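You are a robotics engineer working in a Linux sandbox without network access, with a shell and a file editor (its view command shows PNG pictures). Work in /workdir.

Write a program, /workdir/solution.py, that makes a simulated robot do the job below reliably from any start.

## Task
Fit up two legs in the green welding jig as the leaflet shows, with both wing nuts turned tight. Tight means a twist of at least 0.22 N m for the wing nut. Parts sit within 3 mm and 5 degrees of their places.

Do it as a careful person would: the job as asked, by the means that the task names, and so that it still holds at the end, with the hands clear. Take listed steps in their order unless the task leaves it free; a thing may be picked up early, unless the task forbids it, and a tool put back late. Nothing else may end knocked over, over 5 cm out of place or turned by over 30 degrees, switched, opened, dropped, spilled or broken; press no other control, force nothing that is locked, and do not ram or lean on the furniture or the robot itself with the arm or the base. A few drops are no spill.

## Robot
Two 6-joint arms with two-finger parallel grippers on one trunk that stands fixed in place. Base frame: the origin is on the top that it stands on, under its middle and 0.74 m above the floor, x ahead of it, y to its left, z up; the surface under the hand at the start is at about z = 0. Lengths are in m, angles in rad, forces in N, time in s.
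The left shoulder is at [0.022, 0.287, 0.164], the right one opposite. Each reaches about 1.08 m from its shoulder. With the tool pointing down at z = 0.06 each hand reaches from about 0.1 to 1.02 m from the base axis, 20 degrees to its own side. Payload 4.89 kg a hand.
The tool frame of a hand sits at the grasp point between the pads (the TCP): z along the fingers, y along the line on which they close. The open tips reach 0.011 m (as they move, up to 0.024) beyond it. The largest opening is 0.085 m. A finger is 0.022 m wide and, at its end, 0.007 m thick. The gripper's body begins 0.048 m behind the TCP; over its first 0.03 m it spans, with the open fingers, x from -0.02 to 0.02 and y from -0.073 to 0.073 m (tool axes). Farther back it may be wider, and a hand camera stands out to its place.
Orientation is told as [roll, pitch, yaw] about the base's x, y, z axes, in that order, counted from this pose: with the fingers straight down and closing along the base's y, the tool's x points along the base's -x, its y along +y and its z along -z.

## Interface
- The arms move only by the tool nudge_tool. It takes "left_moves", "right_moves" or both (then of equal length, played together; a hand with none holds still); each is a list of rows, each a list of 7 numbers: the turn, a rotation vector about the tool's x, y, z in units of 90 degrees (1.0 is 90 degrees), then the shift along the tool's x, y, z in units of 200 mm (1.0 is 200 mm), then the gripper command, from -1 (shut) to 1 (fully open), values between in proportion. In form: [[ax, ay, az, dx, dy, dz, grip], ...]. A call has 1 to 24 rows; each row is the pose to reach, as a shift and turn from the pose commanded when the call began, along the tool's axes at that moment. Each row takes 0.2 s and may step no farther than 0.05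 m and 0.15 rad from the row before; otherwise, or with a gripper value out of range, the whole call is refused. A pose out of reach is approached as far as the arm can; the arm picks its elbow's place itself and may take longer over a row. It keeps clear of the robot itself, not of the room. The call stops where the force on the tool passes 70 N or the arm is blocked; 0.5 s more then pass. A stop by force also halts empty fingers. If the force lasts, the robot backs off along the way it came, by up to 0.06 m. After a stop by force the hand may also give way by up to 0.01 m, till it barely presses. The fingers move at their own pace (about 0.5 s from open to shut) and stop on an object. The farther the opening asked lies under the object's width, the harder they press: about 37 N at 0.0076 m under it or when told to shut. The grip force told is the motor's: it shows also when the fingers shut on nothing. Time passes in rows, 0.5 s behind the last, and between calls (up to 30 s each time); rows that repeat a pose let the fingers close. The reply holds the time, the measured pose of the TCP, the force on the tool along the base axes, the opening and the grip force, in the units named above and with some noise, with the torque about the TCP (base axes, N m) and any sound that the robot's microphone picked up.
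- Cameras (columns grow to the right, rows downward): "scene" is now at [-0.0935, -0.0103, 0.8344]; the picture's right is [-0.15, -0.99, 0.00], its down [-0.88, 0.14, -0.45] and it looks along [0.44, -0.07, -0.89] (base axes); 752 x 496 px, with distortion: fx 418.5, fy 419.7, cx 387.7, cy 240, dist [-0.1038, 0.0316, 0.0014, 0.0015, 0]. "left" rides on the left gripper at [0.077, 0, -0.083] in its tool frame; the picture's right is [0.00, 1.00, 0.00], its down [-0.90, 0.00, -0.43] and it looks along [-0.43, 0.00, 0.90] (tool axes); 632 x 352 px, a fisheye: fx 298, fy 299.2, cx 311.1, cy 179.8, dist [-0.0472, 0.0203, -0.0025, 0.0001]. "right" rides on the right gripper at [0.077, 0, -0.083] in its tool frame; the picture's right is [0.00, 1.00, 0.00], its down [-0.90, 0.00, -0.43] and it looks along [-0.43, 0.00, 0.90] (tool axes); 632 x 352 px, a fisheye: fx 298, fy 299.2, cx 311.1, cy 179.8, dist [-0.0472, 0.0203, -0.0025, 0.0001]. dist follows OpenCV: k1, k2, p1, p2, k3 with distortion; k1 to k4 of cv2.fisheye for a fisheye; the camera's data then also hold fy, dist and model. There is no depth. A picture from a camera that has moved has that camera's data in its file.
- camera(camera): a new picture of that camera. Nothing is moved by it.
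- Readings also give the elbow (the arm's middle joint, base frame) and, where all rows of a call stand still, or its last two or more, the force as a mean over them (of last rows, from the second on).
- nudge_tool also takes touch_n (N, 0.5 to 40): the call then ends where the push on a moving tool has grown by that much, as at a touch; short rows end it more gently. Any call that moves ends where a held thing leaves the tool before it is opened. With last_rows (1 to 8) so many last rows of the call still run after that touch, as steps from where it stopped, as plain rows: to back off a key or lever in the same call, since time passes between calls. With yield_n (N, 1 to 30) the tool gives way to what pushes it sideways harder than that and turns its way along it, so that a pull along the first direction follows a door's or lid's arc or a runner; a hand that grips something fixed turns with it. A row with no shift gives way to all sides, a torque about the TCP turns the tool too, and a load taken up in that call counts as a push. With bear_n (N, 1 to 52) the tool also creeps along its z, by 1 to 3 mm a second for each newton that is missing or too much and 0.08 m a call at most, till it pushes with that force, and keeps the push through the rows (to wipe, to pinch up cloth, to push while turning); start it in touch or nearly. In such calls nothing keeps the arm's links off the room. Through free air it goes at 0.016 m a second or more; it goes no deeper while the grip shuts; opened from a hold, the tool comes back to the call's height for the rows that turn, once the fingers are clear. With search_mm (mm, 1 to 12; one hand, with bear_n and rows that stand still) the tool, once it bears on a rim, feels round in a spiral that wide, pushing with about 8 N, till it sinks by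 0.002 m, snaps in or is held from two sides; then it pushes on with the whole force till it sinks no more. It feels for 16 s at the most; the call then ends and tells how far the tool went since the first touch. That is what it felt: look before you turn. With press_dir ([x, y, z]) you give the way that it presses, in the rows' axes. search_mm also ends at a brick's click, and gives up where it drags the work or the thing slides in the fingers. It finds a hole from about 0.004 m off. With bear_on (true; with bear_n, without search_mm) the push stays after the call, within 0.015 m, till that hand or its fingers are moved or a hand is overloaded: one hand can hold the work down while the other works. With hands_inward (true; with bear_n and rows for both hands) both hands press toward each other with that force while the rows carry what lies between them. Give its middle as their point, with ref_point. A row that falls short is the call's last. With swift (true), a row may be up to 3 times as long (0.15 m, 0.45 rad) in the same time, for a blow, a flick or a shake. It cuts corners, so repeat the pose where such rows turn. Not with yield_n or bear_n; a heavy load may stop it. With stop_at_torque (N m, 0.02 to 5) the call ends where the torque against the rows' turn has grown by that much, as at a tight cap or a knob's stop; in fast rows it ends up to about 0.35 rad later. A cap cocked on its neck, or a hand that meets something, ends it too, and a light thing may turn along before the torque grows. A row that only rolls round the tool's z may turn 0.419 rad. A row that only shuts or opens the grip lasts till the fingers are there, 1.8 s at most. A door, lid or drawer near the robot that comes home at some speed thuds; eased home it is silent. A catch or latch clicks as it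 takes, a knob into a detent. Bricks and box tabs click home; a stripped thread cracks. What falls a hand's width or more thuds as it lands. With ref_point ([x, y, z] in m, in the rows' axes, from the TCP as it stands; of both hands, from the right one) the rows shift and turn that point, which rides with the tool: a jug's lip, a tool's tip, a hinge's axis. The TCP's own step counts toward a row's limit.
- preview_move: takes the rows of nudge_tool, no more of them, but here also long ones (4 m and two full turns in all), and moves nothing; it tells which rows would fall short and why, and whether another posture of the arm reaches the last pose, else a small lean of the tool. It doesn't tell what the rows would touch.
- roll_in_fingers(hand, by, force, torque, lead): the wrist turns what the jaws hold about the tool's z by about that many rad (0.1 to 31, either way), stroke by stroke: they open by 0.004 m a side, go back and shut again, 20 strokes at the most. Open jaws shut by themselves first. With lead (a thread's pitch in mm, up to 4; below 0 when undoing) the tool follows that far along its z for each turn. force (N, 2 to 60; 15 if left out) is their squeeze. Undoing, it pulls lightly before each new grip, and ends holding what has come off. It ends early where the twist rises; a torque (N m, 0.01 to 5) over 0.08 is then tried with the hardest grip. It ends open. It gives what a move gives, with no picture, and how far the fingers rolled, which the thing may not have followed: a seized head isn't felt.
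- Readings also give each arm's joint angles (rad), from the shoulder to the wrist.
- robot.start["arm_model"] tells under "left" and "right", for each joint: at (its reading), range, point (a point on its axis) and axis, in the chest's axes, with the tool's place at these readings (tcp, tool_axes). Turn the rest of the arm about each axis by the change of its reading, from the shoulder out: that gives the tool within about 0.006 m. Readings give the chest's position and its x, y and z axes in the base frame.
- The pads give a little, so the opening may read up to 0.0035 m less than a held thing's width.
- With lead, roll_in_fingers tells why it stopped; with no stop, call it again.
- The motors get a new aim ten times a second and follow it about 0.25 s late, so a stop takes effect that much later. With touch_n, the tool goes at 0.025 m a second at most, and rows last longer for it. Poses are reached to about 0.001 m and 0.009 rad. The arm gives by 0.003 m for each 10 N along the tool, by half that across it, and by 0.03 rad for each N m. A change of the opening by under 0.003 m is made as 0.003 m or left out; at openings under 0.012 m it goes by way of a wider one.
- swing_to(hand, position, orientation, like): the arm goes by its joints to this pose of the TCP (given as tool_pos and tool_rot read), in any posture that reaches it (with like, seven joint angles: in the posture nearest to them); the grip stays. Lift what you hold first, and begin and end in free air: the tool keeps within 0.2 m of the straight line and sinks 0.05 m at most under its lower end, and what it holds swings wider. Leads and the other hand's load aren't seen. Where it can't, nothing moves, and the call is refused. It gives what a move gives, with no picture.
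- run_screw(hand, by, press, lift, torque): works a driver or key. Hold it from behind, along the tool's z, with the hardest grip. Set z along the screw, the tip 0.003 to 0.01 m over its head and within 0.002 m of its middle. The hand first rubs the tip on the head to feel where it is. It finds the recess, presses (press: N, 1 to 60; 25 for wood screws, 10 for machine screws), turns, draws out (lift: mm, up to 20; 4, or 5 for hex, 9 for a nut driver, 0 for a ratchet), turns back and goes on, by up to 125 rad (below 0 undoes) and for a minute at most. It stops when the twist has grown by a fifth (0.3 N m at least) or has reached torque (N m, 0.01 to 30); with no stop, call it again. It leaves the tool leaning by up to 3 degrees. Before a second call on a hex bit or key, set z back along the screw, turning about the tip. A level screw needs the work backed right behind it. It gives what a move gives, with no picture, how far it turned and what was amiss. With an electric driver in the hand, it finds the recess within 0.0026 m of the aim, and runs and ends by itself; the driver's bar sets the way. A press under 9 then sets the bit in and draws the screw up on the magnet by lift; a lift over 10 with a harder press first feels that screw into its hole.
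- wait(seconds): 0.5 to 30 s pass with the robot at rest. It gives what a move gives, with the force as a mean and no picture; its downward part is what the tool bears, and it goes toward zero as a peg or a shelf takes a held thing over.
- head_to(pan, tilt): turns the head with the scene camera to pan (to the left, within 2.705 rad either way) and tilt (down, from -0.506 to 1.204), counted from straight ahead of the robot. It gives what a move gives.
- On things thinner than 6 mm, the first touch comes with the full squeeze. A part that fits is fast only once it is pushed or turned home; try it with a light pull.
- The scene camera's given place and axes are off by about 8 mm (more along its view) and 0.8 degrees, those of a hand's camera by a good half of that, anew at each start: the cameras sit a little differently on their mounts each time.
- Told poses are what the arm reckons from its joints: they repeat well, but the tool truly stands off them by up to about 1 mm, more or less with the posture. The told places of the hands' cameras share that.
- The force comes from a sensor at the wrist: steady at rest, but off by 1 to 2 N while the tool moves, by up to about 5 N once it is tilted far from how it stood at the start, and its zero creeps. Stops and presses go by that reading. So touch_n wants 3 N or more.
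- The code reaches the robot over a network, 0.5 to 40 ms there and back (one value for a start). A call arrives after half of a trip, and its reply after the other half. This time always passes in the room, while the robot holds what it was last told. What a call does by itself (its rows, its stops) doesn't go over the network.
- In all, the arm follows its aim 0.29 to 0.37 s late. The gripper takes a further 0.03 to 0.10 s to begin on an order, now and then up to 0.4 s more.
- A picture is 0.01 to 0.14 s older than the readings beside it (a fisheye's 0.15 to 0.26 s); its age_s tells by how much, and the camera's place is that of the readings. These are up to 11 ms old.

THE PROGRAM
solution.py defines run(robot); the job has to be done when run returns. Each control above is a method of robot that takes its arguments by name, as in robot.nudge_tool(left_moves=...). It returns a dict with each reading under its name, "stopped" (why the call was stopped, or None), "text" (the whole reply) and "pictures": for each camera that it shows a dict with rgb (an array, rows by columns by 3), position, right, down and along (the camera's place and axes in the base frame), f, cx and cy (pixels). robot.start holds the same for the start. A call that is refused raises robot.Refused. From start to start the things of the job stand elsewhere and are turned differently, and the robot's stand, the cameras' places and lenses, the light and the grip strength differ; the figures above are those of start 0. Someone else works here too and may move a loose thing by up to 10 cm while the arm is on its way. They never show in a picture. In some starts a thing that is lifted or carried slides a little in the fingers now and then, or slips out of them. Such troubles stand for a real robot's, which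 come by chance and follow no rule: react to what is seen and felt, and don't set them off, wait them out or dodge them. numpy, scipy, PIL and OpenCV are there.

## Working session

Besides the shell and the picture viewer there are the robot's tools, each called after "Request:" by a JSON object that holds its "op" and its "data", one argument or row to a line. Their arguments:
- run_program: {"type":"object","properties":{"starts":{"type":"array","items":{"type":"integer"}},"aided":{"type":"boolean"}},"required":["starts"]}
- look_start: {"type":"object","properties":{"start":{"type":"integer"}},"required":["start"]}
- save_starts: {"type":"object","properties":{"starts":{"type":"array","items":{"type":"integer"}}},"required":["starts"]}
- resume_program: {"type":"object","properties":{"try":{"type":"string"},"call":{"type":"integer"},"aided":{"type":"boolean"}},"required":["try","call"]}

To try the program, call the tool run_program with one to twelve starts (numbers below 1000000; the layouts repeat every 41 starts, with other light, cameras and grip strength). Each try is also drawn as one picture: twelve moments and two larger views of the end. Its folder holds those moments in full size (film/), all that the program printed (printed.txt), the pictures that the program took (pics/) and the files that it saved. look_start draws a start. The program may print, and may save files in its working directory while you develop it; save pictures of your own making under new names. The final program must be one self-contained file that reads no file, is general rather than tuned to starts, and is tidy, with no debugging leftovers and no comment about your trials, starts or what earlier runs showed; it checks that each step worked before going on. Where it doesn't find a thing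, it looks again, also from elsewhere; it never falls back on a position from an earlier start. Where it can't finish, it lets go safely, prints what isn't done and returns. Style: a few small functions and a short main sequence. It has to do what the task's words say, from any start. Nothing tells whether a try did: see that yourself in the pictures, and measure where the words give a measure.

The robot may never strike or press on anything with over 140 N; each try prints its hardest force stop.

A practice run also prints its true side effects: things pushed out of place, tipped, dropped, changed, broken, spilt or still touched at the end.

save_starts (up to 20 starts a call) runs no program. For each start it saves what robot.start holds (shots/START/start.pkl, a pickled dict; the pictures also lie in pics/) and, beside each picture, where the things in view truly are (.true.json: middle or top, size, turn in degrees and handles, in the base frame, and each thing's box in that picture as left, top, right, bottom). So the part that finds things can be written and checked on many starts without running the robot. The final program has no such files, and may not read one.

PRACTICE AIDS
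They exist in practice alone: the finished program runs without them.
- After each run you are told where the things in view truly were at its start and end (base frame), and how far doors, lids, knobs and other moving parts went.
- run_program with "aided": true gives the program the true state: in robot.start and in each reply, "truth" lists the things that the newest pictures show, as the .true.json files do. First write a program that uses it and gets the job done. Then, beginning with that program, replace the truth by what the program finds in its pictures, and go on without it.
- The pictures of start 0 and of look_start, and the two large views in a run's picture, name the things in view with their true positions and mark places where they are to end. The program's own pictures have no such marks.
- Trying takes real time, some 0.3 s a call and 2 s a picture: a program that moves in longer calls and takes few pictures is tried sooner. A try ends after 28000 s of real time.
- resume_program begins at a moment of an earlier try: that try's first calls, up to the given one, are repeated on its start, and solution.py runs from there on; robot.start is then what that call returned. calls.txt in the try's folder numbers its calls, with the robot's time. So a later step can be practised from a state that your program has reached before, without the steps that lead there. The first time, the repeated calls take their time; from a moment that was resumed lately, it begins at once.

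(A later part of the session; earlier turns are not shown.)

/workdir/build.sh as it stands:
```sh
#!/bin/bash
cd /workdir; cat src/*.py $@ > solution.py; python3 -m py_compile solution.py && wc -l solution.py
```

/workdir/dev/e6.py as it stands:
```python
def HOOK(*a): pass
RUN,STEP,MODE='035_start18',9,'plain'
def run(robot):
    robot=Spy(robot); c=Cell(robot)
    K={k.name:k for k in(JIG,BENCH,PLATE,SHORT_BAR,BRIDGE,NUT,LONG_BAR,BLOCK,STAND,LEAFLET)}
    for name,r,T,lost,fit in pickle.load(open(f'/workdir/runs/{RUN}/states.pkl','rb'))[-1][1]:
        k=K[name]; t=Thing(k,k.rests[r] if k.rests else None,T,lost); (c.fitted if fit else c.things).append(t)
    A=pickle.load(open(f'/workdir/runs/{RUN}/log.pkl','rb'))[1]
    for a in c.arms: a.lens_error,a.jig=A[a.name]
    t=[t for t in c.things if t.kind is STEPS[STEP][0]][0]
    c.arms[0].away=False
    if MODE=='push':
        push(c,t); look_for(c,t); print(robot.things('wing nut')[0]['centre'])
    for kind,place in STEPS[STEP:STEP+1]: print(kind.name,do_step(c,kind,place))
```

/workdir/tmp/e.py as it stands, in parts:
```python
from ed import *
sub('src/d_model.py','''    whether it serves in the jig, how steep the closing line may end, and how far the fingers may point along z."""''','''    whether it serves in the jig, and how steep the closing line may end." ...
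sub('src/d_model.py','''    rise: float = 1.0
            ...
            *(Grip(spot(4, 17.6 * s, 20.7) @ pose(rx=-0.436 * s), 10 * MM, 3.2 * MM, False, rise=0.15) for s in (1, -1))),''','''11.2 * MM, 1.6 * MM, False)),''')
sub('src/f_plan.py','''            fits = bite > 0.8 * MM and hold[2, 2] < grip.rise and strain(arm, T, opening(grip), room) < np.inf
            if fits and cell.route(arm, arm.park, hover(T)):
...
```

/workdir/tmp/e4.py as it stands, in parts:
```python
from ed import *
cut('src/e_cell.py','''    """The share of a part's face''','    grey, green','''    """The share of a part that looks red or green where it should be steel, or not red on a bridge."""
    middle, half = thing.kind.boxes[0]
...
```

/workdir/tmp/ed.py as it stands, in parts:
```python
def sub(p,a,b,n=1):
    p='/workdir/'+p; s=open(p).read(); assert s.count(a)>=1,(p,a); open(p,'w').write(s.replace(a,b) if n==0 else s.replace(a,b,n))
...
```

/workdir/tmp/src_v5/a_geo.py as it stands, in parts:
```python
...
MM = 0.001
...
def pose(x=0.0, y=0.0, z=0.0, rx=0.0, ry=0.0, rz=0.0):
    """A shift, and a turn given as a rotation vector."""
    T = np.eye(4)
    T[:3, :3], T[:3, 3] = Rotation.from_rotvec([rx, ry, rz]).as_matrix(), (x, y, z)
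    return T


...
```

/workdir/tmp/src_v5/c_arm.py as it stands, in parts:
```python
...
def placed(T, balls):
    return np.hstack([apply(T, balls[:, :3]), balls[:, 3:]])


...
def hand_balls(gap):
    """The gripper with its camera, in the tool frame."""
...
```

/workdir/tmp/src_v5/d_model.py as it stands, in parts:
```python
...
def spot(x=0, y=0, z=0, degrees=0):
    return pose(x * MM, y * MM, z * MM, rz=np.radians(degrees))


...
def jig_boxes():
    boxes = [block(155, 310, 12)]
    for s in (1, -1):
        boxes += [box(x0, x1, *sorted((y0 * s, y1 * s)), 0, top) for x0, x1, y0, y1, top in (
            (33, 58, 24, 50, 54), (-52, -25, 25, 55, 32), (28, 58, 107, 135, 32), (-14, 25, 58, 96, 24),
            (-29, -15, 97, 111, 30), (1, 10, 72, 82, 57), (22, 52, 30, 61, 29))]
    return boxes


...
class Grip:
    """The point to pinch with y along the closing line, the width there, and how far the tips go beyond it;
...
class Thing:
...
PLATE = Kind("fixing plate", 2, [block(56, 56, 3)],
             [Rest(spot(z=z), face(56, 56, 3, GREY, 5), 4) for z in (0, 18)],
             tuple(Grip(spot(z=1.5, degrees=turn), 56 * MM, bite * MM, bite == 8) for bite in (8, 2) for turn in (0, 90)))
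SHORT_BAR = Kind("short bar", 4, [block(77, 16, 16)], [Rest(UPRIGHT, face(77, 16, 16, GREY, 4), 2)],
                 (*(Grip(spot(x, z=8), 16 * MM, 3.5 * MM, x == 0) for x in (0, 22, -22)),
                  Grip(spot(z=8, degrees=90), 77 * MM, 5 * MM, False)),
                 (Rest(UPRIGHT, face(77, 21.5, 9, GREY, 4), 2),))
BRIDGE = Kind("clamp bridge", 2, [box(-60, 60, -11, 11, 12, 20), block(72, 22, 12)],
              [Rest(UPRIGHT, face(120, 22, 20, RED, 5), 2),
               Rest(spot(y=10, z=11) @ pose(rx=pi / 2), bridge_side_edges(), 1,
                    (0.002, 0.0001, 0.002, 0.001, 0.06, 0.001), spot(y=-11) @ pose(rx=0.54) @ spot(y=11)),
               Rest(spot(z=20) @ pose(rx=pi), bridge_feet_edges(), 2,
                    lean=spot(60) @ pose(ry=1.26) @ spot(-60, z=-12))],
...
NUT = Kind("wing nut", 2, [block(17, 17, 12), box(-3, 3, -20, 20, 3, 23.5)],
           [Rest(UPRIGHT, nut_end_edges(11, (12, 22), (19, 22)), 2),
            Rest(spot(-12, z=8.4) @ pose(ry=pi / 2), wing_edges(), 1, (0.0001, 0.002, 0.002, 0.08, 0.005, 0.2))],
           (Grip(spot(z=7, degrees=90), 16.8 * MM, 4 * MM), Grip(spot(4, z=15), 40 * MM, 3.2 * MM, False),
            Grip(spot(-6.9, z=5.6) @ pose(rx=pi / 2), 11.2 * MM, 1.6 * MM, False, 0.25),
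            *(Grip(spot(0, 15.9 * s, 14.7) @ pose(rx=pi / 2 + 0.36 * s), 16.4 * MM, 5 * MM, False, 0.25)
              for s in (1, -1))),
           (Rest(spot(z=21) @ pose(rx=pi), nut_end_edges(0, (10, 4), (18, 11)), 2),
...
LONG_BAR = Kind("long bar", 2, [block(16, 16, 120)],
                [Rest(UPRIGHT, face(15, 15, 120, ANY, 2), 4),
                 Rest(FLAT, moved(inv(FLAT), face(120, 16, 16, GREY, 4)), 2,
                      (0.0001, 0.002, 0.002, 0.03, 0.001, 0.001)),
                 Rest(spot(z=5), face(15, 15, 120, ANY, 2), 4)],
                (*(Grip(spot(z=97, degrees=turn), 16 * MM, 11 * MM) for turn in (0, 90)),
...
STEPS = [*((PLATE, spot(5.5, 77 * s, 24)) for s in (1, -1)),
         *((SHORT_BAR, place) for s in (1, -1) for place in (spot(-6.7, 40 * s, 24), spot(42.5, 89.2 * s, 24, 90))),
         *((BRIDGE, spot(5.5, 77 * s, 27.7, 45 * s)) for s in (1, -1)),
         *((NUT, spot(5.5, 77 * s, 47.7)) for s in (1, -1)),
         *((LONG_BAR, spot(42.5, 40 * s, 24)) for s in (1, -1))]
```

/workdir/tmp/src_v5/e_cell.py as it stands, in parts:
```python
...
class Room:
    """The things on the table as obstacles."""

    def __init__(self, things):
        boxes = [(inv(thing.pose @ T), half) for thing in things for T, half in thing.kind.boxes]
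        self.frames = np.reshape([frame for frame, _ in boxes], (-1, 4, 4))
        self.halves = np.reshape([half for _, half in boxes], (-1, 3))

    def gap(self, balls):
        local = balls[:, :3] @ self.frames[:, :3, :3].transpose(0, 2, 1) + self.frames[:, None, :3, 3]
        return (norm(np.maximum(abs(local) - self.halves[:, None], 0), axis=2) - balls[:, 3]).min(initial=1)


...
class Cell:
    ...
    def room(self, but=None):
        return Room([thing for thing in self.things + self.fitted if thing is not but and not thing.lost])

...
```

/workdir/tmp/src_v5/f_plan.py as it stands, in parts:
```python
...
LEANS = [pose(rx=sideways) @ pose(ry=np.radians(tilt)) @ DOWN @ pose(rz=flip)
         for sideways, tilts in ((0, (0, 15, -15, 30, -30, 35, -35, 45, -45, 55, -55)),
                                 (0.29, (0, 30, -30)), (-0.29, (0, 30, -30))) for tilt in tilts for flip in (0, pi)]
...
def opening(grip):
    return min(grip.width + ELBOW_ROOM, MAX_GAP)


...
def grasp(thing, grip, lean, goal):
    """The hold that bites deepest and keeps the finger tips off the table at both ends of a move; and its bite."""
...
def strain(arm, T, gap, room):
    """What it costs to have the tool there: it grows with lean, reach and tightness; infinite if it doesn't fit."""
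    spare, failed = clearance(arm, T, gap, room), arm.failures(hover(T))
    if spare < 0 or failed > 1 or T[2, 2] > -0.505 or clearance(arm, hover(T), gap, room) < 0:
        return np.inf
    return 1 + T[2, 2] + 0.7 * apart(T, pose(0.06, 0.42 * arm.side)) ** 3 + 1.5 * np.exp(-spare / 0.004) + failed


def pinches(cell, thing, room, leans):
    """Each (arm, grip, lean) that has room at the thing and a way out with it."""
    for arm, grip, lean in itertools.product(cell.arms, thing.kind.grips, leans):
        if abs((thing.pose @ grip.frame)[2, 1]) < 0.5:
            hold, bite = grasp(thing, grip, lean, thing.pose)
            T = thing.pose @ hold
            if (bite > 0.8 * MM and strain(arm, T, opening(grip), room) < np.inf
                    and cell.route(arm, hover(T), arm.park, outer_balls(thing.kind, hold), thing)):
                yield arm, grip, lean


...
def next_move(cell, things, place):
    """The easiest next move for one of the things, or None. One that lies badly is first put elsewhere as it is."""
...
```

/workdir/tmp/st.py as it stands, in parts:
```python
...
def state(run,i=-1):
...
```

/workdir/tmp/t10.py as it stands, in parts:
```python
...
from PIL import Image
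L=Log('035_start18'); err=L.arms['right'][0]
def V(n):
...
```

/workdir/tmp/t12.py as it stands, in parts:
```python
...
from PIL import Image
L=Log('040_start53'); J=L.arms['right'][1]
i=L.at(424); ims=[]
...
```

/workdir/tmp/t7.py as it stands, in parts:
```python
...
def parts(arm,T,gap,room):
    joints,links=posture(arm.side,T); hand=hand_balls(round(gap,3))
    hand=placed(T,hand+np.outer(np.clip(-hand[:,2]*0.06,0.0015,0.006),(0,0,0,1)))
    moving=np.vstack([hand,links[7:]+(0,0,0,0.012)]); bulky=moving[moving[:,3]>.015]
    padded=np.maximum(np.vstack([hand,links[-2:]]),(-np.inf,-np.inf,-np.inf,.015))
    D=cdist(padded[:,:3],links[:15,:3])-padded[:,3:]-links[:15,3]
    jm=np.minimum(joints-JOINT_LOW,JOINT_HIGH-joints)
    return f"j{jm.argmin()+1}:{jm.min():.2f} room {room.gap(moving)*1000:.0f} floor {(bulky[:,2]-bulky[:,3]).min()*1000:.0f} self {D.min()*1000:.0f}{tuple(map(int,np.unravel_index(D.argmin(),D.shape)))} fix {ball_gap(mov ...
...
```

View /workdir/tmp/o.png

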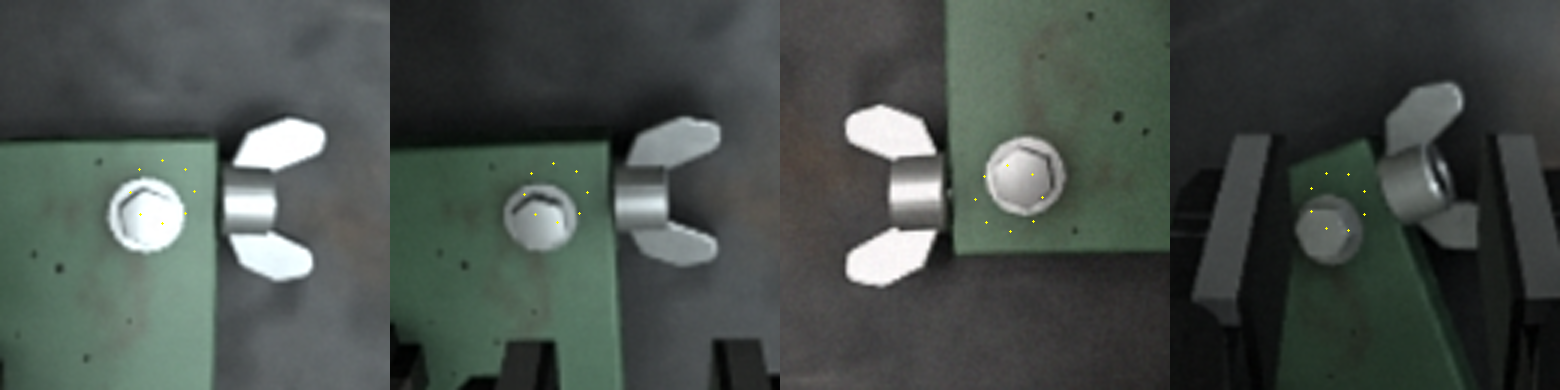

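```bash
cd /workdir/tmp && python3 - <<'E'
from ed import *
sub('src/d_model.py','''            (-29, -15, 97, 111, 30), (1, 10, 72, 82, 57), (22, 52, 30, 61, 29))]''',
'''            (-29, -15, 97, 111, 30), (1, 10, 72, 82, 57), (22, 52, 30, 61, 29),
            (-68, -54, 131, 146, 18), (54, 68, 131, 146, 18))]''')
sub('src/d_model.py','''            *(Grip(spot(0, 15.9 * s, 14.7) @ pose(rx=pi / 2 + 0.36 * s), 16.4 * MM, 5 * MM, False, 0.25)
              for s in (1, -1))),''','''            *(Grip(spot(0, 17 * s, 20.1) @ pose(rx=-0.44 * s), 10 * MM, 5 * MM, False, 0.25) for s in (1, -1))),''')
E
cat > t9.py <<'E'
from t7 import *
import time
def show(c,t,place):
    t.lost=False; room=c.room(t); print('nut',t.top)
    for a,g,l in pinches(c,t,room,LEANS):
        h,b=grasp(t,g,l,t.pose); T=t.pose@h
        print(a.name,NUT.grips.index(g),T[:3,2].round(2),round(b*1000,1),round(strain(a,T,opening(g),room),2),parts(a,T,opening(g),room))
    t0=time.time(); m=next_move(c,[t],place); print(m and (m.cost,NUT.grips.index(m.grip),(t.pose@m.hold)[:3,2]),time.time()-t0)
c=state('035_start18'); show(c,[t for t in c.things if t.kind is NUT][0],c.arms[0].jig@STEPS[9][1])
c=state('040_start53',0); show(c,[t for t in c.things if t.kind is NUT][0],c.arms[0].jig@STEPS[9][1])
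E
python3 t9.py
```

```text
nut [ 0.1523 -0.3471  0.01  ]
right 2 [-0.28 -0.65 -0.71] 1.6 1.13 j3:0.17 room 38 floor 12 self 6(17, 0) fix 160
right 2 [-0.28 -0.65 -0.71] 1.6 1.13 j3:0.17 room 67 floor 38 self 6(2, 0) fix 160
right 2 [-0.32 -0.75 -0.57] 1.6 1.17 j3:0.26 room 51 floor 19 self 7(2, 0) fix 137
right 2 [-0.42 -0.36 -0.83] 1.6 1.08 j3:0.11 room 54 floor 35 self 5(17, 0) fix 171
right 2 [-0.42 -0.36 -0.83] 1.6 1.08 j3:0.11 room 86 floor 35 self 5(2, 0) fix 171
right 3 [-0.82 -0.03 -0.57] 5.0 0.61 j3:0.29 room 40 floor 15 self 21(19, 0) fix 173
right 3 [-0.49 -0.27 -0.83] 2.6 0.39 j6:0.12 room 78 floor 31 self 19(0, 0) fix 170
(np.float64(2.4437371055940256), 3, array([-0.8185, -0.0326, -0.5736])) 12.08369493484497
nut [0.2447 0.0081 0.01  ]
left 1 [-0. -0. -1.] 3.2 0.62 j3:0.53 room 4 floor 45 self 193(43, 10) fix 81
left 1 [-0. -0. -1.] 3.2 0.62 j3:0.53 room 4 floor 45 self 193(43, 10) fix 45
left 1 [-0.26  0.   -0.97] 3.1 0.28 j3:0.62 room 8 floor 45 self 215(43, 10) fix 107
left 1 [-0.26  0.   -0.97] 3.1 0.28 j3:0.62 room 8 floor 45 self 215(43, 10) fix 76
left 1 [ 0.5  -0.   -0.87] 2.7 1.66 j3:0.41 room 0 floor 41 self 160(43, 9) fix 28
left 1 [-0.5   0.   -0.87] 2.7 0.55 j3:0.74 room 6 floor 41 self 239(43, 11) fix 113
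left 1 [ 0.57 -0.   -0.82] 2.6 1.27 j3:0.40 room 2 floor 39 self 157(43, 9) fix 20
left 1 [-0.57  0.   -0.82] 2.6 0.72 j3:0.79 room 5 floor 39 self 246(43, 11) fix 125
left 1 [-0.71  0.01 -0.71] 3.0 1.06 j5:0.86 room 3 floor 33 self 260(43, 12) fix 139
left 3 [-0. -0. -1.] 5.0 0.16 j3:0.57 room 11 floor 49 self 202(43, 10) fix 84
left 3 [-0. -0. -1.] 5.0 0.16 j3:0.57 room 11 floor 49 self 202(43, 10) fix 56
left 3 [ 0.23  0.11 -0.97] 5.0 0.2 j3:0.59 room 11 floor 47 self 206(43, 10) fix 58
left 3 [ 0.23  0.11 -0.97] 5.0 0.2 j3:0.59 room 11 floor 47 self 206(43, 10) fix 31
left 3 [-0.23 -0.11 -0.97] 5.0 0.19 j3:0.58 room 12 floor 47 self 204(43, 10) fix 112
left 3 [-0.23 -0.11 -0.97] 5.0 0.19 j3:0.58 room 12 floor 47 self 204(43, 10) fix 86
left 3 [ 0.45  0.21 -0.87] 5.0 0.45 j3:0.62 room 12 floor 41 self 213(43, 10) fix 18
left 3 [ 0.45  0.21 -0.87] 5.0 0.51 j3:0.62 room 12 floor 41 self 213(43, 10) fix 16
left 3 [-0.45 -0.21 -0.87] 5.0 0.33 j3:0.61 room 10 floor 41 self 212(43, 10) fix 117
left 3 [ 0.52  0.24 -0.82] 5.0 1.59 j3:0.63 room 12 floor 39 self 216(43, 10) fix 1
left 3 [ 0.52  0.24 -0.82] 5.0 1.59 j3:0.63 room 12 floor 30 self 216(43, 10) fix 1
left 3 [-0.52 -0.24 -0.82] 5.0 0.39 j3:0.63 room 9 floor 39 self 215(43, 10) fix 127
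left 3 [ 0.12 -0.26 -0.96] 5.0 0.2 j3:0.35 room 11 floor 36 self 142(43, 9) fix 67
left 3 [ 0.12 -0.26 -0.96] 5.0 0.2 j3:0.35 room 11 floor 36 self 142(43, 9) fix 36
left 3 [ 0.56 -0.01 -0.83] 5.0 0.44 j3:0.43 room 10 floor 31 self 167(43, 9) fix 20
left 3 [ 0.56 -0.01 -0.83] 5.0 1.39 j3:0.43 room 10 floor 31 self 167(43, 9) fix 3
left 3 [-0.35 -0.44 -0.83] 5.0 0.28 j3:0.41 room 14 floor 31 self 159(43, 9) fix 97
left 3 [-0.12  0.26 -0.96] 5.0 0.22 j3:0.81 room 11 floor 36 self 250(43, 11) fix 103
left 3 [-0.12  0.26 -0.96] 5.0 0.22 j3:0.81 room 11 floor 36 self 250(43, 11) fix 78
left 3 [ 0.35  0.44 -0.83] 5.0 0.41 j5:0.76 room 9 floor 31 self 252(43, 11) fix 41
left 3 [ 0.35  0.44 -0.83] 5.0 0.41 j5:0.76 room 9 floor 31 self 252(43, 11) fix 34
left 4 [-0.  0. -1.] 4.2 1.04 j6:0.30 room 2 floor 43 self 181(43, 10) fix 86
left 4 [-0.  0. -1.] 4.2 1.04 j3:0.48 room 2 floor 43 self 181(43, 10) fix 60
left 4 [-0.23  0.11 -0.97] 3.4 0.41 j6:0.24 room 6 floor 43 self 219(43, 10) fix 108
left 4 [-0.23  0.11 -0.97] 3.4 0.41 j3:0.64 room 6 floor 43 self 219(43, 10) fix 84
left 4 [-0.45  0.22 -0.87] 3.1 0.72 j6:0.17 room 4 floor 40 self 252(43, 11) fix 125
left 4 [-0.45  0.22 -0.87] 3.1 0.72 j3:0.82 room 4 floor 40 self 252(43, 11) fix 114
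left 4 [-0.51  0.25 -0.82] 3.0 0.89 j6:0.15 room 3 floor 29 self 260(43, 12) fix 127
left 4 [-0.51  0.25 -0.82] 3.0 0.89 j3:0.88 room 3 floor 38 self 260(43, 12) fix 124
left 4 [ 0.63 -0.31 -0.71] 2.9 1.16 j3:0.17 room 2 floor 32 self 78(43, 6) fix 31
left 4 [ 0.63 -0.31 -0.71] 2.9 1.16 j3:0.17 room 2 floor 6 self 78(43, 6) fix 30
left 4 [ 0.74 -0.36 -0.57] 3.0 0.92 j3:0.19 room 5 floor 15 self 85(43, 6) fix 15
right 1 [-0. -0. -1.] 3.2 0.62 j3:0.57 room 4 floor 45 self 201(43, 10) fix 81
right 1 [-0. -0. -1.] 3.2 0.62 j3:0.57 room 4 floor 45 self 201(43, 10) fix 45
right 1 [-0.26  0.   -0.97] 3.1 0.28 j3:0.65 room 8 floor 45 self 222(43, 10) fix 107
right 1 [-0.26  0.   -0.97] 3.1 0.28 j3:0.65 room 8 floor 45 self 222(43, 10) fix 76
right 1 [ 0.5  -0.   -0.87] 2.7 1.66 j3:0.45 room 0 floor 41 self 173(43, 9) fix 28
right 1 [-0.5   0.   -0.87] 2.7 0.56 j3:0.77 room 6 floor 41 self 243(43, 11) fix 113
right 1 [ 0.57 -0.   -0.82] 2.6 1.27 j3:0.44 room 2 floor 39 self 170(43, 9) fix 20
right 1 [-0.57  0.   -0.82] 2.6 0.72 j3:0.81 room 5 floor 39 self 251(43, 11) fix 125
right 1 [-0.71  0.01 -0.71] 3.0 1.06 j5:0.84 room 3 floor 33 self 262(43, 12) fix 139
right 3 [-0. -0. -1.] 5.0 0.15 j6:0.34 room 11 floor 49 self 192(43, 10) fix 84
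right 3 [-0. -0. -1.] 5.0 0.15 j3:0.53 room 11 floor 49 self 192(43, 10) fix 56
right 3 [ 0.23  0.11 -0.97] 5.0 0.19 j3:0.38 room 11 floor 47 self 151(43, 9) fix 58
right 3 [ 0.23  0.11 -0.97] 5.0 0.19 j3:0.38 room 11 floor 47 self 151(43, 9) fix 31
right 3 [-0.23 -0.11 -0.97] 5.0 0.18 j6:0.27 room 12 floor 47 self 230(43, 11) fix 112
right 3 [-0.23 -0.11 -0.97] 5.0 0.18 j3:0.69 room 12 floor 47 self 230(43, 11) fix 86
right 3 [ 0.45  0.21 -0.87] 5.0 0.27 j3:0.27 room 12 floor 41 self 114(43, 6) fix 36
right 3 [ 0.45  0.21 -0.87] 5.0 0.5 j3:0.27 room 12 floor 41 self 114(43, 6) fix 16
right 3 [-0.45 -0.21 -0.87] 5.0 0.33 j3:0.87 room 10 floor 41 self 259(43, 12) fix 117
right 3 [ 0.52  0.24 -0.82] 5.0 0.31 j3:0.24 room 12 floor 39 self 104(43, 6) fix 30
right 3 [ 0.52  0.24 -0.82] 5.0 0.6 j3:0.24 room 12 floor 30 self 104(43, 6) fix 14
right 3 [-0.52 -0.24 -0.82] 5.0 0.39 j3:0.93 room 9 floor 39 self 266(43, 12) fix 127
right 3 [ 0.64  0.3  -0.71] 5.0 0.56 j3:0.22 room 13 floor 33 self 95(43, 6) fix 20
right 3 [ 0.64  0.3  -0.71] 5.0 0.64 j3:0.22 room 13 floor 7 self 95(43, 6) fix 16
right 3 [ 0.74  0.35 -0.57] 5.0 1.77 j3:0.23 room 14 floor 15 self 101(43, 6) fix 2
right 3 [ 0.12 -0.26 -0.96] 5.0 0.19 j6:0.50 room 11 floor 36 self 227(43, 11) fix 67
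right 3 [ 0.12 -0.26 -0.96] 5.0 0.19 j3:0.68 room 11 floor 36 self 227(43, 11) fix 36
right 3 [ 0.56 -0.01 -0.83] 5.0 0.4 j3:0.41 room 10 floor 31 self 161(43, 9) fix 22
right 3 [ 0.56 -0.01 -0.83] 5.0 1.38 j3:0.41 room 10 floor 31 self 161(43, 9) fix 3
right 3 [-0.35 -0.44 -0.83] 5.0 0.28 j3:0.99 room 14 floor 31 self 274(43, 12) fix 97
right 3 [-0.12  0.26 -0.96] 5.0 0.2 j6:0.17 room 11 floor 36 self 155(43, 9) fix 103
right 3 [-0.12  0.26 -0.96] 5.0 0.2 j3:0.39 room 11 floor 36 self 155(43, 9) fix 78
right 3 [ 0.35  0.44 -0.83] 5.0 0.39 j3:0.14 room 9 floor 31 self 66(43, 6) fix 56
right 3 [ 0.35  0.44 -0.83] 5.0 0.39 j3:0.14 room 9 floor 31 self 66(43, 6) fix 34
right 4 [-0.  0. -1.] 4.2 1.06 j3:0.61 room 2 floor 43 self 211(43, 10) fix 86
right 4 [-0.  0. -1.] 4.2 1.06 j3:0.61 room 2 floor 43 self 211(43, 10) fix 60
right 4 [-0.23  0.11 -0.97] 3.4 0.43 j3:0.61 room 6 floor 43 self 211(43, 10) fix 108
right 4 [-0.23  0.11 -0.97] 3.4 0.43 j3:0.61 room 6 floor 43 self 211(43, 10) fix 84
right 4 [-0.45  0.22 -0.87] 3.1 0.74 j3:0.63 room 4 floor 40 self 217(43, 10) fix 125
right 4 [-0.45  0.22 -0.87] 3.1 0.74 j3:0.63 room 4 floor 40 self 217(43, 10) fix 114
right 4 [-0.51  0.25 -0.82] 3.0 0.91 j3:0.65 room 3 floor 29 self 220(43, 10) fix 127
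right 4 [-0.51  0.25 -0.82] 3.0 0.91 j3:0.65 room 3 floor 38 self 220(43, 10) fix 124
(np.float64(1.6928516074996547), 3, array([-0.2341, -0.1105, -0.9659])) 27.6398708820343
```

```bash
cd /workdir/tmp && python3 - <<'E'
from ed import *
sub('src/e_cell.py','''    """The things on the table as obstacles."""

    def __init__(self, things):
        boxes = [(inv(thing.pose @ T), half) for thing in things for T, half in thing.kind.boxes]''',
'''    """The things on the table as obstacles: all their boxes, or the first so many of each."""

    def __init__(self, things, count=None):
        boxes = [(inv(thing.pose @ T), half) for thing in things for T, half in thing.kind.boxes[:count]]''')
sub('src/f_plan.py','''    for arm, grip, lean in itertools.product(cell.arms, thing.kind.grips, leans):
        if abs((thing.pose @ grip.frame)[2, 1]) < 0.5:
            hold, bite = grasp(thing, grip, lean, thing.pose)
            T = thing.pose @ hold
            if (bite > 0.8 * MM and strain(arm, T, opening(grip), room) < np.inf
''','''    body = Room([thing], 1)
    for arm, grip, lean in itertools.product(cell.arms, thing.kind.grips, leans):
        if abs((thing.pose @ grip.frame)[2, 1]) < 0.5:
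            hold, bite = grasp(thing, grip, lean, thing.pose)
            T = thing.pose @ hold
            if (bite > 0.8 * MM and body.gap(placed(T, hand_balls(opening(grip)))) > -MM
                    and strain(arm, T, opening(grip), room) < np.inf
''')
sub('src/d_model.py','spot(0, 17 * s, 20.1)','spot(0, 16.6 * s, 19.3)')
E
cat > t13.py <<'E'
from st import *
for kind in (NUT,BRIDGE,SHORT_BAR,LONG_BAR,PLATE):
  for ri,r in enumerate(kind.rests):
    t=Thing(kind,r,r.pose); body=Room([t],1)
    for gi,g in enumerate(kind.grips):
        if abs((t.pose@g.frame)[2,1])<.5:
            out=[]
            for l in LEANS[::2]:
                h,b=grasp(t,g,l,t.pose); out.append(round(body.gap(placed(t.pose@h,hand_balls(opening(g))))*1000))
            if min(out)<1: print(kind.name,ri,gi,*out)
E
python3 t13.py
```

```text
wing nut 0 3 3 1 1 -1 -1 -2 -2 -2 -2 -3 -3 -2 -4 -4 7 3 3
wing nut 0 4 3 1 1 -1 -1 -2 -2 -2 -2 -3 -3 7 3 3 -2 -4 -4
wing nut 1 3 3 1 4 -1 5 -1 4 1 1 2 -2 3 -1 5 3 0 6
wing nut 1 4 3 1 4 -1 5 -1 4 1 1 2 -2 3 0 6 3 -1 5
long bar 0 2 6 6 6 6 6 6 6 6 6 6 6 -7 -4 -4 -7 -4 -4
long bar 0 3 -13 -8 -6 -3 -2 5 5 6 6 6 6 -25 -5 -5 -25 -5 -5
long bar 2 2 6 6 6 6 6 6 6 6 6 6 6 -7 -4 -4 -7 -4 -4
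long bar 2 3 -13 -8 -6 -3 -2 5 5 6 6 6 6 -25 -4 -4 -25 -4 -4
```

```bash
cd /workdir/tmp && python3 - <<'E'
from ed import *
sub('src/f_plan.py','hand_balls(opening(grip)))) > -MM','hand_balls(opening(grip)))) > 0')
E
sed -i '$d' t9.py; python3 t9.py | grep -v "right 2"; cd .. && ./build.sh dev/base.py dev/e6.py
```

```text
nut [ 0.1523 -0.3471  0.01  ]
right 3 [-0.82 -0.03 -0.57] 5.0 0.63 j3:0.29 room 41 floor 15 self 20(19, 0) fix 173
right 3 [-0.49 -0.27 -0.83] 2.6 0.4 j6:0.12 room 79 floor 31 self 19(0, 0) fix 170
(np.float64(2.4578020793782773), 3, array([-0.8185, -0.0326, -0.5736])) 10.762374877929688
1263 solution.py
```

Request:
{"op": "resume_program", "data": {
  "try": "035_start18",
  "call": 414,
  "aided": true
}}

```text
start 18: the program ran to its end; ended at 1113 s after 121 calls; force stops 0; side effects: none; picture: runs/041_start18/film.png
truly, at the start (base frame, m): fixing plate middle [0.472, 0.257, 0.02], turned -108.0 degrees; short bar middle [0.225, 0.306, 0.008], turned -103.0 degrees; short bar middle [0.154, 0.245, 0.008], turned -63.0 degrees; long bar middle [0.476, -0.197, 0.065], turned -112.0 degrees; clamp bridge middle [0.442, -0.374, 0.01], turned -126.0 degrees; fixing plate middle [0.444, 0.172, 0.02], turned -108.0 degrees; short bar middle [0.261, 0.206, 0.008], turned -102.0 degrees; short bar middle [0.173, 0.101, 0.008], turned -82.0 degrees; long bar middle [0.453, -0.252, 0.065], turned -112.0 degrees; clamp bridge middle [0.17, 0.025, 0.01], turned 38.0 degrees; wing nut middle [0.268, -0.363, 0.009], turned 52.0 degrees; wing nut middle [0.153, -0.346, 0.009], turned 67.0 degrees; leaflet middle [0.663, -0.043, 0.133], turned -90.0 degrees; post block middle [0.465, -0.224, 0.014], turned -112.0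 degrees; plate stand middle [0.458, 0.214, 0.012], turned -108.0 degrees
truly, at the end (base frame, m): fixing plate middle [0.343, 0.027, 0.026], turned -90.0 degrees; short bar middle [0.33, -0.09, 0.032], turned -90.0 degrees; short bar middle [0.38, -0.139, 0.032], turned 0.0 degrees; long bar middle [0.476, -0.197, 0.065], turned -112.0 degrees; clamp bridge middle [0.342, 0.028, 0.038], turned -135.0 degrees; fixing plate middle [0.343, -0.127, 0.026], turned -90.0 degrees; short bar middle [0.33, -0.01, 0.032], turned 90.0 degrees; short bar middle [0.38, 0.039, 0.032], turned 180.0 degrees; long bar middle [0.453, -0.252, 0.065], turned -112.0 degrees; clamp bridge middle [0.342, -0.127, 0.038], turned 135.0 degrees; wing nut middle [0.343, 0.027, 0.06], turned 88.0 degrees; wing nut middle [0.343, -0.127, 0.06], turned 82.0 degrees; post block middle [0.465, -0.224, 0.014], turned -112.0 degrees; leaflet middle [0.663, -0.043, 0.133], turned -90.0 degrees; plate stand middle [0.458, 0.214, 0.012], turned -108.0 degrees
wing nut True
```

```bash
cd /workdir && r=$(ls -d runs/*_start18 | tail -1); grep -v '^#' $r/dev.txt | grep -v "TURN\|CREEP\|FOUND" | cut -c1-200 | head -30; sed -n 10,19p $r/dev.txt | cut -c1-170
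```

```text
MOVE wing nut right 3 2.46 [ 0.1395 -0.3417  0.0084] [ 0.38   -0.408   0.0084] [-0.82 -0.03 -0.57]
MEASURE wing nut 0.9 0.92 [ 0.  -0.2  1.3  7.9  0.2 26.7]
SET [-0.2  0.2  0.4  0.6 -1.9 -4.9]
MOVE wing nut right 1 0.96 [ 0.38   -0.408   0.0084] [ 0.38 -0.42  0.  ] [ 0.    0.82 -0.57]
MEASURE wing nut 0.83 0.77 [  -0.     1.1    1.    19.4    4.4 -179.1]
SET [-0.4  0.  -0.9  1.4 -0.6 -1.4]
MOVE wing nut right 0 0.09 [ 0.38 -0.42  0.  ] None [-0.  0. -1.]
MEASURE wing nut 0.91 0.9 [-0.5  1.1  0.   0.  -0.  -9.4]
LOWER [-0.2 -0.4 -0.2  2.   3.  -4.9] [-0.2 -0.1  0.8]
FEEL [-1.3 -2.   1.7 -2.   7.  -1.9] [-0.1 -0.5  1.1] ): it sank and bears again, or is held from two sides; the com
MEASURE wing nut 0.68 0.83 [  0.4  -0.1   1.6  17.5   8.3 530.7]
#8 t843.1 nudge r 8 {'touch_n': 6} [0.1778, -0.3345, 0.025] [-0.01, 0.962, 0.021] F [-1.9, -1.1, 2.0] T [0.1, -0.4, -0.13] gap 0.022 0.0
#9 t844.3 nudge r 2  [0.1778, -0.3346, 0.025] [0.005, 0.96, 0.033] F [-2.1, -1.5, 2.1] T [0.13, -0.42, -0.16] gap 0.0106 26.7
#10 t846.1 nudge r 6  [0.2102, -0.3339, 0.0777] [0.005, 0.96, 0.033] F [-2.3, -1.2, 1.1] T [0.12, -0.37, -0.16] gap 0.0106 26.8
#11 t849.3 nudge r 13  [0.417, -0.469, 0.0776] [-0.018, 0.962, -1.145] F [-1.7, -1.0, 1.0] T [-0.06, -0.19, -0.28] gap 0.0106 26.6
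#12 t850.3 nudge r 2  [0.402, -0.4386, 0.0548] [-0.019, 0.967, -1.143] F [-1.5, -1.7, 0.9] T [0.02, -0.18, -0.28] gap 0.0106 26.5
#13 t851.9 nudge r 5 {'touch_n': 6} [0.4022, -0.4391, 0.0352] [-0.019, 0.965, -1.143] F [-1.7, -0.8, 1.1] T [-0.07, -0.22, -0.26] gap 0.0106 26.8
#14 t854.4 nudge r 17 {'touch_n': 3} [0.4024, -0.4387, 0.0243] [-0.019, 0.965, -1.143] F [-1.6, -1.2, 0.8] T [-0.03, -0.19, -0.28] gap 0.0106 26.7 stopped in row 10 (righ
SET [-0.2  0.2  0.4  0.6 -1.9 -4.9]
#15 t855.5 nudge r 2  [0.4024, -0.4387, 0.0243] [-0.019, 0.965, -1.143] F [-1.9, -1.3, 0.8] T [0.01, -0.2, -0.31] gap 0.0228 0.1
#16 t857.5 nudge r 7  [0.4165, -0.4681, 0.0776] [-0.019, 0.963, -1.143] F [-1.7, -1.3, 0.7] T [0.04, -0.17, -0.31] gap 0.0228 0.1
```

```bash
cd /workdir && sed -i 's/DROP=0;/DROP=0.7;/' dev/hook.py && ./build.sh dev/base.py dev/hook.py && sed -i 's/DROP=0.7;/DROP=0;/' dev/hook.py
```

```text
1292 solution.py
```

Request:
{"op": "run_program", "data": {
  "starts": [42,43,44,45,94,100],
  "aided": true
}}

```text
start 42: the program ran to its end; ended at 447 s after 232 calls; force stops 0; side effects: none; picture: runs/042_start42/film.png
truly, at the start (base frame, m): fixing plate middle [0.386, 0.35, 0.02], turned -100.0 degrees; short bar middle [0.185, 0.377, 0.008], turned -78.0 degrees; short bar middle [0.352, 0.177, 0.008], turned -111.0 degrees; long bar middle [0.391, -0.25, 0.065], turned -89.0 degrees; clamp bridge middle [0.082, -0.159, 0.01], turned -75.0 degrees; fixing plate middle [0.371, 0.261, 0.02], turned -100.0 degrees; short bar middle [0.104, 0.249, 0.008], turned -53.0 degrees; short bar middle [0.247, 0.22, 0.008], turned -54.0 degrees; long bar middle [0.392, -0.31, 0.065], turned -89.0 degrees; clamp bridge middle [0.277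, -0.298, 0.01], turned 154.0 degrees; wing nut middle [0.179, -0.351, 0.009], turned -20.0 degrees; wing nut middle [0.158, -0.238, 0.009], turned 101.0 degrees; leaflet middle [0.565, 0.051, 0.133], turned -86.0 degrees; post block middle [0.391, -0.28, 0.014], turned -89.0 degrees; plate stand middle [0.379, 0.305, 0.012], turned -100.0 degrees
truly, at the end (base frame, m): fixing plate middle [0.294, 0.077, 0.026], turned 0.0 degrees; short bar middle [0.185, 0.377, 0.008], turned -78.0 degrees; short bar middle [0.532, 0.275, 0.01], turned -86.0 degrees; long bar middle [0.391, -0.25, 0.065], turned -89.0 degrees; clamp bridge middle [0.082, -0.159, 0.01], turned -75.0 degrees; fixing plate middle [0.293, -0.078, 0.026], turned 0.0 degrees; short bar middle [0.104, 0.249, 0.008], turned -53.0 degrees; short bar middle [0.281, 0.04, 0.032], turned 90.0 degrees; long bar middle [0.392, -0.31, 0.065], turned -89.0 degrees; clamp bridge middle [0.277, -0.298, 0.01], turned 154.0 degrees; wing nut middle [0.179, -0.351, 0.009], turned -20.0 degrees; wing nut middle [0.158, -0.238, 0.009], turned 101.0 degrees; plate stand middle [0.38, 0.305, 0.012], turned -100.0 degrees; leaflet middle [0.565, 0.051, 0.133], turned -86.0 degrees; post block middle [0.391, -0.28, 0.014], turned -89.0 degrees
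gave up
fitted 3 t 446.9 calls 232 MB 410 cpu 174

start 43: the program ran to its end; ended at 2218 s after 1037 calls; force stops 0; side effects: none; picture: runs/042_start43/film.png
truly, at the start (base frame, m): fixing plate middle [0.379, 0.406, 0.02], turned -70.0 degrees; short bar middle [0.268, 0.429, 0.008], turned -99.0 degrees; short bar middle [0.192, 0.355, 0.008], turned -91.0 degrees; long bar middle [0.439, -0.2, 0.065], turned -84.0 degrees; clamp bridge middle [0.097, 0.022, 0.01], turned -93.0 degrees; fixing plate middle [0.409, 0.322, 0.02], turned -70.0 degrees; short bar middle [0.201, 0.208, 0.008], turned -115.0 degrees; short bar middle [0.249, 0.28, 0.008], turned -94.0 degrees; long bar middle [0.445, -0.259, 0.065], turned -84.0 degrees; clamp bridge middle [0.399, -0.386, 0.01], turned -55.0 degrees; wing nut middle [0.198, -0.147, 0.009], turned 2.0 degrees; wing nut middle [0.248, -0.247, 0.009], turned 85.0 degrees; leaflet middle [0.622, 0.089, 0.133], turned -85.0 degrees; post block middle [0.442, -0.229, 0.014], turned -84.0 degrees; plate stand middle [0.394, 0.364, 0.012], turned -70.0 degrees
truly, at the end (base frame, m): fixing plate middle [0.343, -0.027, 0.026], turned 90.0 degrees; short bar middle [0.331, 0.091, 0.032], turned -89.0 degrees; short bar middle [0.38, -0.039, 0.032], turned -146.0 degrees; long bar middle [0.38, 0.09, 0.084], turned -90.0 degrees; clamp bridge middle [0.343, 0.127, 0.038], turned -135.0 degrees; fixing plate middle [0.343, 0.127, 0.026], turned 0.0 degrees; short bar middle [0.38, 0.14, 0.032], turned 180.0 degrees; short bar middle [0.331, 0.01, 0.032], turned 55.0 degrees; long bar middle [0.38, 0.01, 0.084], turned -90.0 degrees; clamp bridge middle [0.344, -0.026, 0.038],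 turned -45.0 degrees; wing nut middle [0.343, 0.127, 0.06], turned 71.0 degrees; wing nut middle [0.343, -0.027, 0.06], turned 138.0 degrees; plate stand middle [0.394, 0.364, 0.012], turned -70.0 degrees; post block middle [0.442, -0.23, 0.014], turned -84.0 degrees
fitted 12 t 2218.2 calls 1037 MB 410 cpu 312

start 44: the program ran to its end; ended at 1950 s after 904 calls; force stops 0; side effects: none; picture: runs/042_start44/film.png
truly, at the start (base frame, m): fixing plate middle [0.47, 0.176, 0.02], turned -81.0 degrees; short bar middle [0.193, 0.338, 0.008], turned -69.0 degrees; short bar middle [0.373, 0.269, 0.008], turned -52.0 degrees; long bar middle [0.32, -0.259, 0.065], turned -82.0 degrees; clamp bridge middle [0.192, -0.025, 0.01], turned -61.0 degrees; fixing plate middle [0.483, 0.088, 0.02], turned -81.0 degrees; short bar middle [0.374, 0.211, 0.008], turned -84.0 degrees; short bar middle [0.183, 0.165, 0.008], turned -60.0 degrees; long bar middle [0.329, -0.318, 0.065], turned -82.0 degrees; clamp bridge middle [0.161, -0.3, 0.01], turned 135.0 degrees; wing nut middle [0.498, -0.065, 0.009], turned 155.0 degrees; wing nut middle [0.466, -0.264, 0.009], turned 122.0 degrees; plate stand middle [0.477, 0.132, 0.012], turned -81.0 degrees; leaflet middle [0.642, -0.063, 0.133], turned -92.0 degrees; post block middle [0.325, -0.288, 0.014], turned -82.0 degrees
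truly, at the end (base frame, m): fixing plate middle [0.343, 0.026, 0.026], turned -90.0 degrees; short bar middle [0.38, -0.14, 0.032], turned -180.0 degrees; short bar middle [0.38, 0.039, 0.032], turned 0.0 degrees; long bar middle [0.32, -0.259, 0.065], turned -82.0 degrees; clamp bridge middle [0.343, -0.128, 0.038], turned -44.0 degrees; fixing plate middle [0.343, -0.128, 0.026], turned 90.0 degrees; short bar middle [0.331, -0.09, 0.032], turned 90.0 degrees; short bar middle [0.331, -0.01, 0.032], turned 89.0 degrees; long bar middle [0.329, -0.318, 0.065], turned -82.0 degrees; clamp bridge middle [0.342, 0.027, 0.038], turned -135.0 degrees; wing nut middle [0.498, -0.065, 0.009], turned 155.0 degrees; wing nut middle [0.362, 0.011, 0.044], turned 126.0 degrees; post block middle [0.325, -0.288, 0.014], turned -82.0 degrees; leaflet middle [0.642, -0.063, 0.133], turned -92.0 degrees; plate stand middle [0.477, 0.132, 0.012], turned -81.0 degrees
gave up
fitted 8 t 1950.2 calls 904 MB 502 cpu 360

start 45: the program ran to its end; ended at 2326 s after 957 calls; force stops 0; side effects: none; picture: runs/042_start45/film.png
truly, at the start (base frame, m): fixing plate middle [0.38, 0.311, 0.02], turned -62.0 degrees; short bar middle [0.198, 0.343, 0.008], turned -103.0 degrees; short bar middle [0.198, 0.248, 0.008], turned -103.0 degrees; long bar middle [0.417, -0.272, 0.065], turned -117.0 degrees; clamp bridge middle [0.454, -0.08, 0.01], turned -124.0 degrees; fixing plate middle [0.422, 0.231, 0.02], turned -62.0 degrees; short bar middle [0.162, 0.173, 0.008], turned -79.0 degrees; short bar middle [0.263, 0.196, 0.008], turned -109.0 degrees; long bar middle [0.39, -0.326, 0.065], turned -117.0 degrees; clamp bridge middle [0.253, -0.252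, 0.01], turned 138.0 degrees; wing nut middle [0.255, -0.403, 0.009], turned -7.0 degrees; wing nut middle [0.182, -0.446, 0.009], turned -131.0 degrees; leaflet middle [0.649, -0.028, 0.133], turned -94.0 degrees; post block middle [0.403, -0.299, 0.014], turned -117.0 degrees; plate stand middle [0.401, 0.271, 0.012], turned -62.0 degrees
truly, at the end (base frame, m): fixing plate middle [0.343, 0.027, 0.026], turned -90.0 degrees; short bar middle [0.331, -0.09, 0.032], turned 90.0 degrees; short bar middle [0.38, -0.139, 0.032], turned 0.0 degrees; long bar middle [0.38, -0.01, 0.084], turned 0.0 degrees; clamp bridge middle [0.342, 0.026, 0.038], turned 45.0 degrees; fixing plate middle [0.343, -0.127, 0.026], turned 0.0 degrees; short bar middle [0.38, 0.04, 0.032], turned -180.0 degrees; short bar middle [0.33, -0.01, 0.032], turned 90.0 degrees; long bar middle [0.305, -0.044, 0.02], turned -118.0 degrees; clamp bridge middle [0.342, -0.128, 0.038], turned -45.0 degrees; wing nut middle [0.343, 0.027, 0.06], turned 6.0 degrees; wing nut middle [0.343, -0.127, 0.06], turned 128.0 degrees; post block middle [0.403, -0.298, 0.014], turned -117.0 degrees; plate stand middle [0.401, 0.271, 0.012], turned -62.0 degrees
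Not fitted: long bar
fitted 11 t 2326.3 calls 957 MB 410 cpu 426

start 94: the program ran to its end; ended at 2374 s after 1087 calls; force stops 0; side effects: none; picture: runs/042_start94/film.png
truly, at the start (base frame, m): fixing plate middle [0.356, 0.442, 0.02], turned -92.0 degrees; short bar middle [0.171, 0.501, 0.008], turned -94.0 degrees; short bar middle [0.378, 0.51, 0.008], turned -69.0 degrees; long bar middle [0.348, -0.078, 0.065], turned -88.0 degrees; clamp bridge middle [0.461, 0.089, 0.01], turned -85.0 degrees; fixing plate middle [0.353, 0.352, 0.02], turned -92.0 degrees; short bar middle [0.163, 0.288, 0.008], turned -97.0 degrees; short bar middle [0.155, 0.227, 0.008], turned -96.0 degrees; long bar middle [0.35, -0.138, 0.065], turned -88.0 degrees; clamp bridge middle [0.541, -0.159, 0.01], turned -9.0 degrees; wing nut middle [0.248, 0.009, 0.008], turned -91.0 degrees; wing nut middle [0.112, -0.173, 0.009], turned -62.0 degrees; post block middle [0.349, -0.108, 0.014], turned -88.0 degrees; leaflet middle [0.626, 0.258, 0.133], turned -100.0 degrees
truly, at the end (base frame, m): fixing plate middle [0.343, 0.226, 0.026], turned 0.0 degrees; short bar middle [0.331, 0.109, 0.032], turned -91.0 degrees; short bar middle [0.331, 0.19, 0.032], turned 90.0 degrees; long bar middle [0.38, 0.19, 0.084], turned -180.0 degrees; clamp bridge middle [0.343, 0.073, 0.038], turned 135.0 degrees; fixing plate middle [0.343, 0.073, 0.026], turned 0.0 degrees; short bar middle [0.38, 0.06, 0.032], turned -178.0 degrees; short bar middle [0.381, 0.239, 0.032], turned 180.0 degrees; long bar middle [0.38, 0.11, 0.084], turned 0.0 degrees; clamp bridge middle [0.344, 0.227, 0.038], turned -135.0 degrees; wing nut middle [0.343, 0.073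, 0.06], turned 163.0 degrees; wing nut middle [0.343, 0.227, 0.06], turned 157.0 degrees; plate stand middle [0.355, 0.397, 0.012], turned -92.0 degrees; leaflet middle [0.634, 0.259, 0.133], turned -98.0 degrees
fitted 12 t 2373.5 calls 1087 MB 412 cpu 294

start 100: the program ran to its end; ended at 1622 s after 767 calls; force stops 0; side effects: none; picture: runs/042_start100/film.png
truly, at the start (base frame, m): fixing plate middle [0.472, 0.257, 0.02], turned -108.0 degrees; short bar middle [0.225, 0.306, 0.008], turned -103.0 degrees; short bar middle [0.154, 0.245, 0.008], turned -63.0 degrees; long bar middle [0.476, -0.197, 0.065], turned -112.0 degrees; clamp bridge middle [0.441, -0.374, 0.01], turned -126.0 degrees; fixing plate middle [0.444, 0.172, 0.02], turned -108.0 degrees; short bar middle [0.261, 0.206, 0.008], turned -102.0 degrees; short bar middle [0.173, 0.101, 0.008], turned -82.0 degrees; long bar middle [0.453, -0.252, 0.065], turned -112.0 degrees; clamp bridge middle [0.17, 0.025, 0.01], turned 38.0 degrees; wing nut middle [0.268, -0.363, 0.009], turned 52.0 degrees; wing nut middle [0.153, -0.346, 0.009], turned 67.0 degrees; leaflet middle [0.663, -0.043, 0.133], turned -90.0 degrees; post block middle [0.465, -0.225, 0.014], turned -112.0 degrees; plate stand middle [0.458, 0.214, 0.012], turned -108.0 degrees
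truly, at the end (base frame, m): fixing plate middle [0.343, 0.026, 0.026], turned -89.0 degrees; short bar middle [0.331, -0.091, 0.032], turned -90.0 degrees; short bar middle [0.38, -0.14, 0.032], turned 0.0 degrees; long bar middle [0.38, -0.091, 0.084], turned -90.0 degrees; clamp bridge middle [0.344, 0.026, 0.038], turned -135.0 degrees; fixing plate middle [0.343, -0.128, 0.026], turned -90.0 degrees; short bar middle [0.331, -0.011, 0.032], turned -60.0 degrees; short bar middle [0.38, 0.039, 0.032], turned 0.0 degrees; long bar middle [0.38, -0.01, 0.084], turned 90.0 degrees; clamp bridge middle [0.344, -0.128, 0.038], turned 135.0 degrees; wing nut middle [0.343, 0.027, 0.06], turned 173.0 degrees; wing nut middle [0.343, -0.127, 0.06], turned -120.0 degrees; post block middle [0.466, -0.225, 0.014], turned -113.0 degrees; plate stand middle [0.459, 0.214, 0.012], turned -109.0 degrees
fitted 12 t 1622.0 calls 767 MB 412 cpu 133
```

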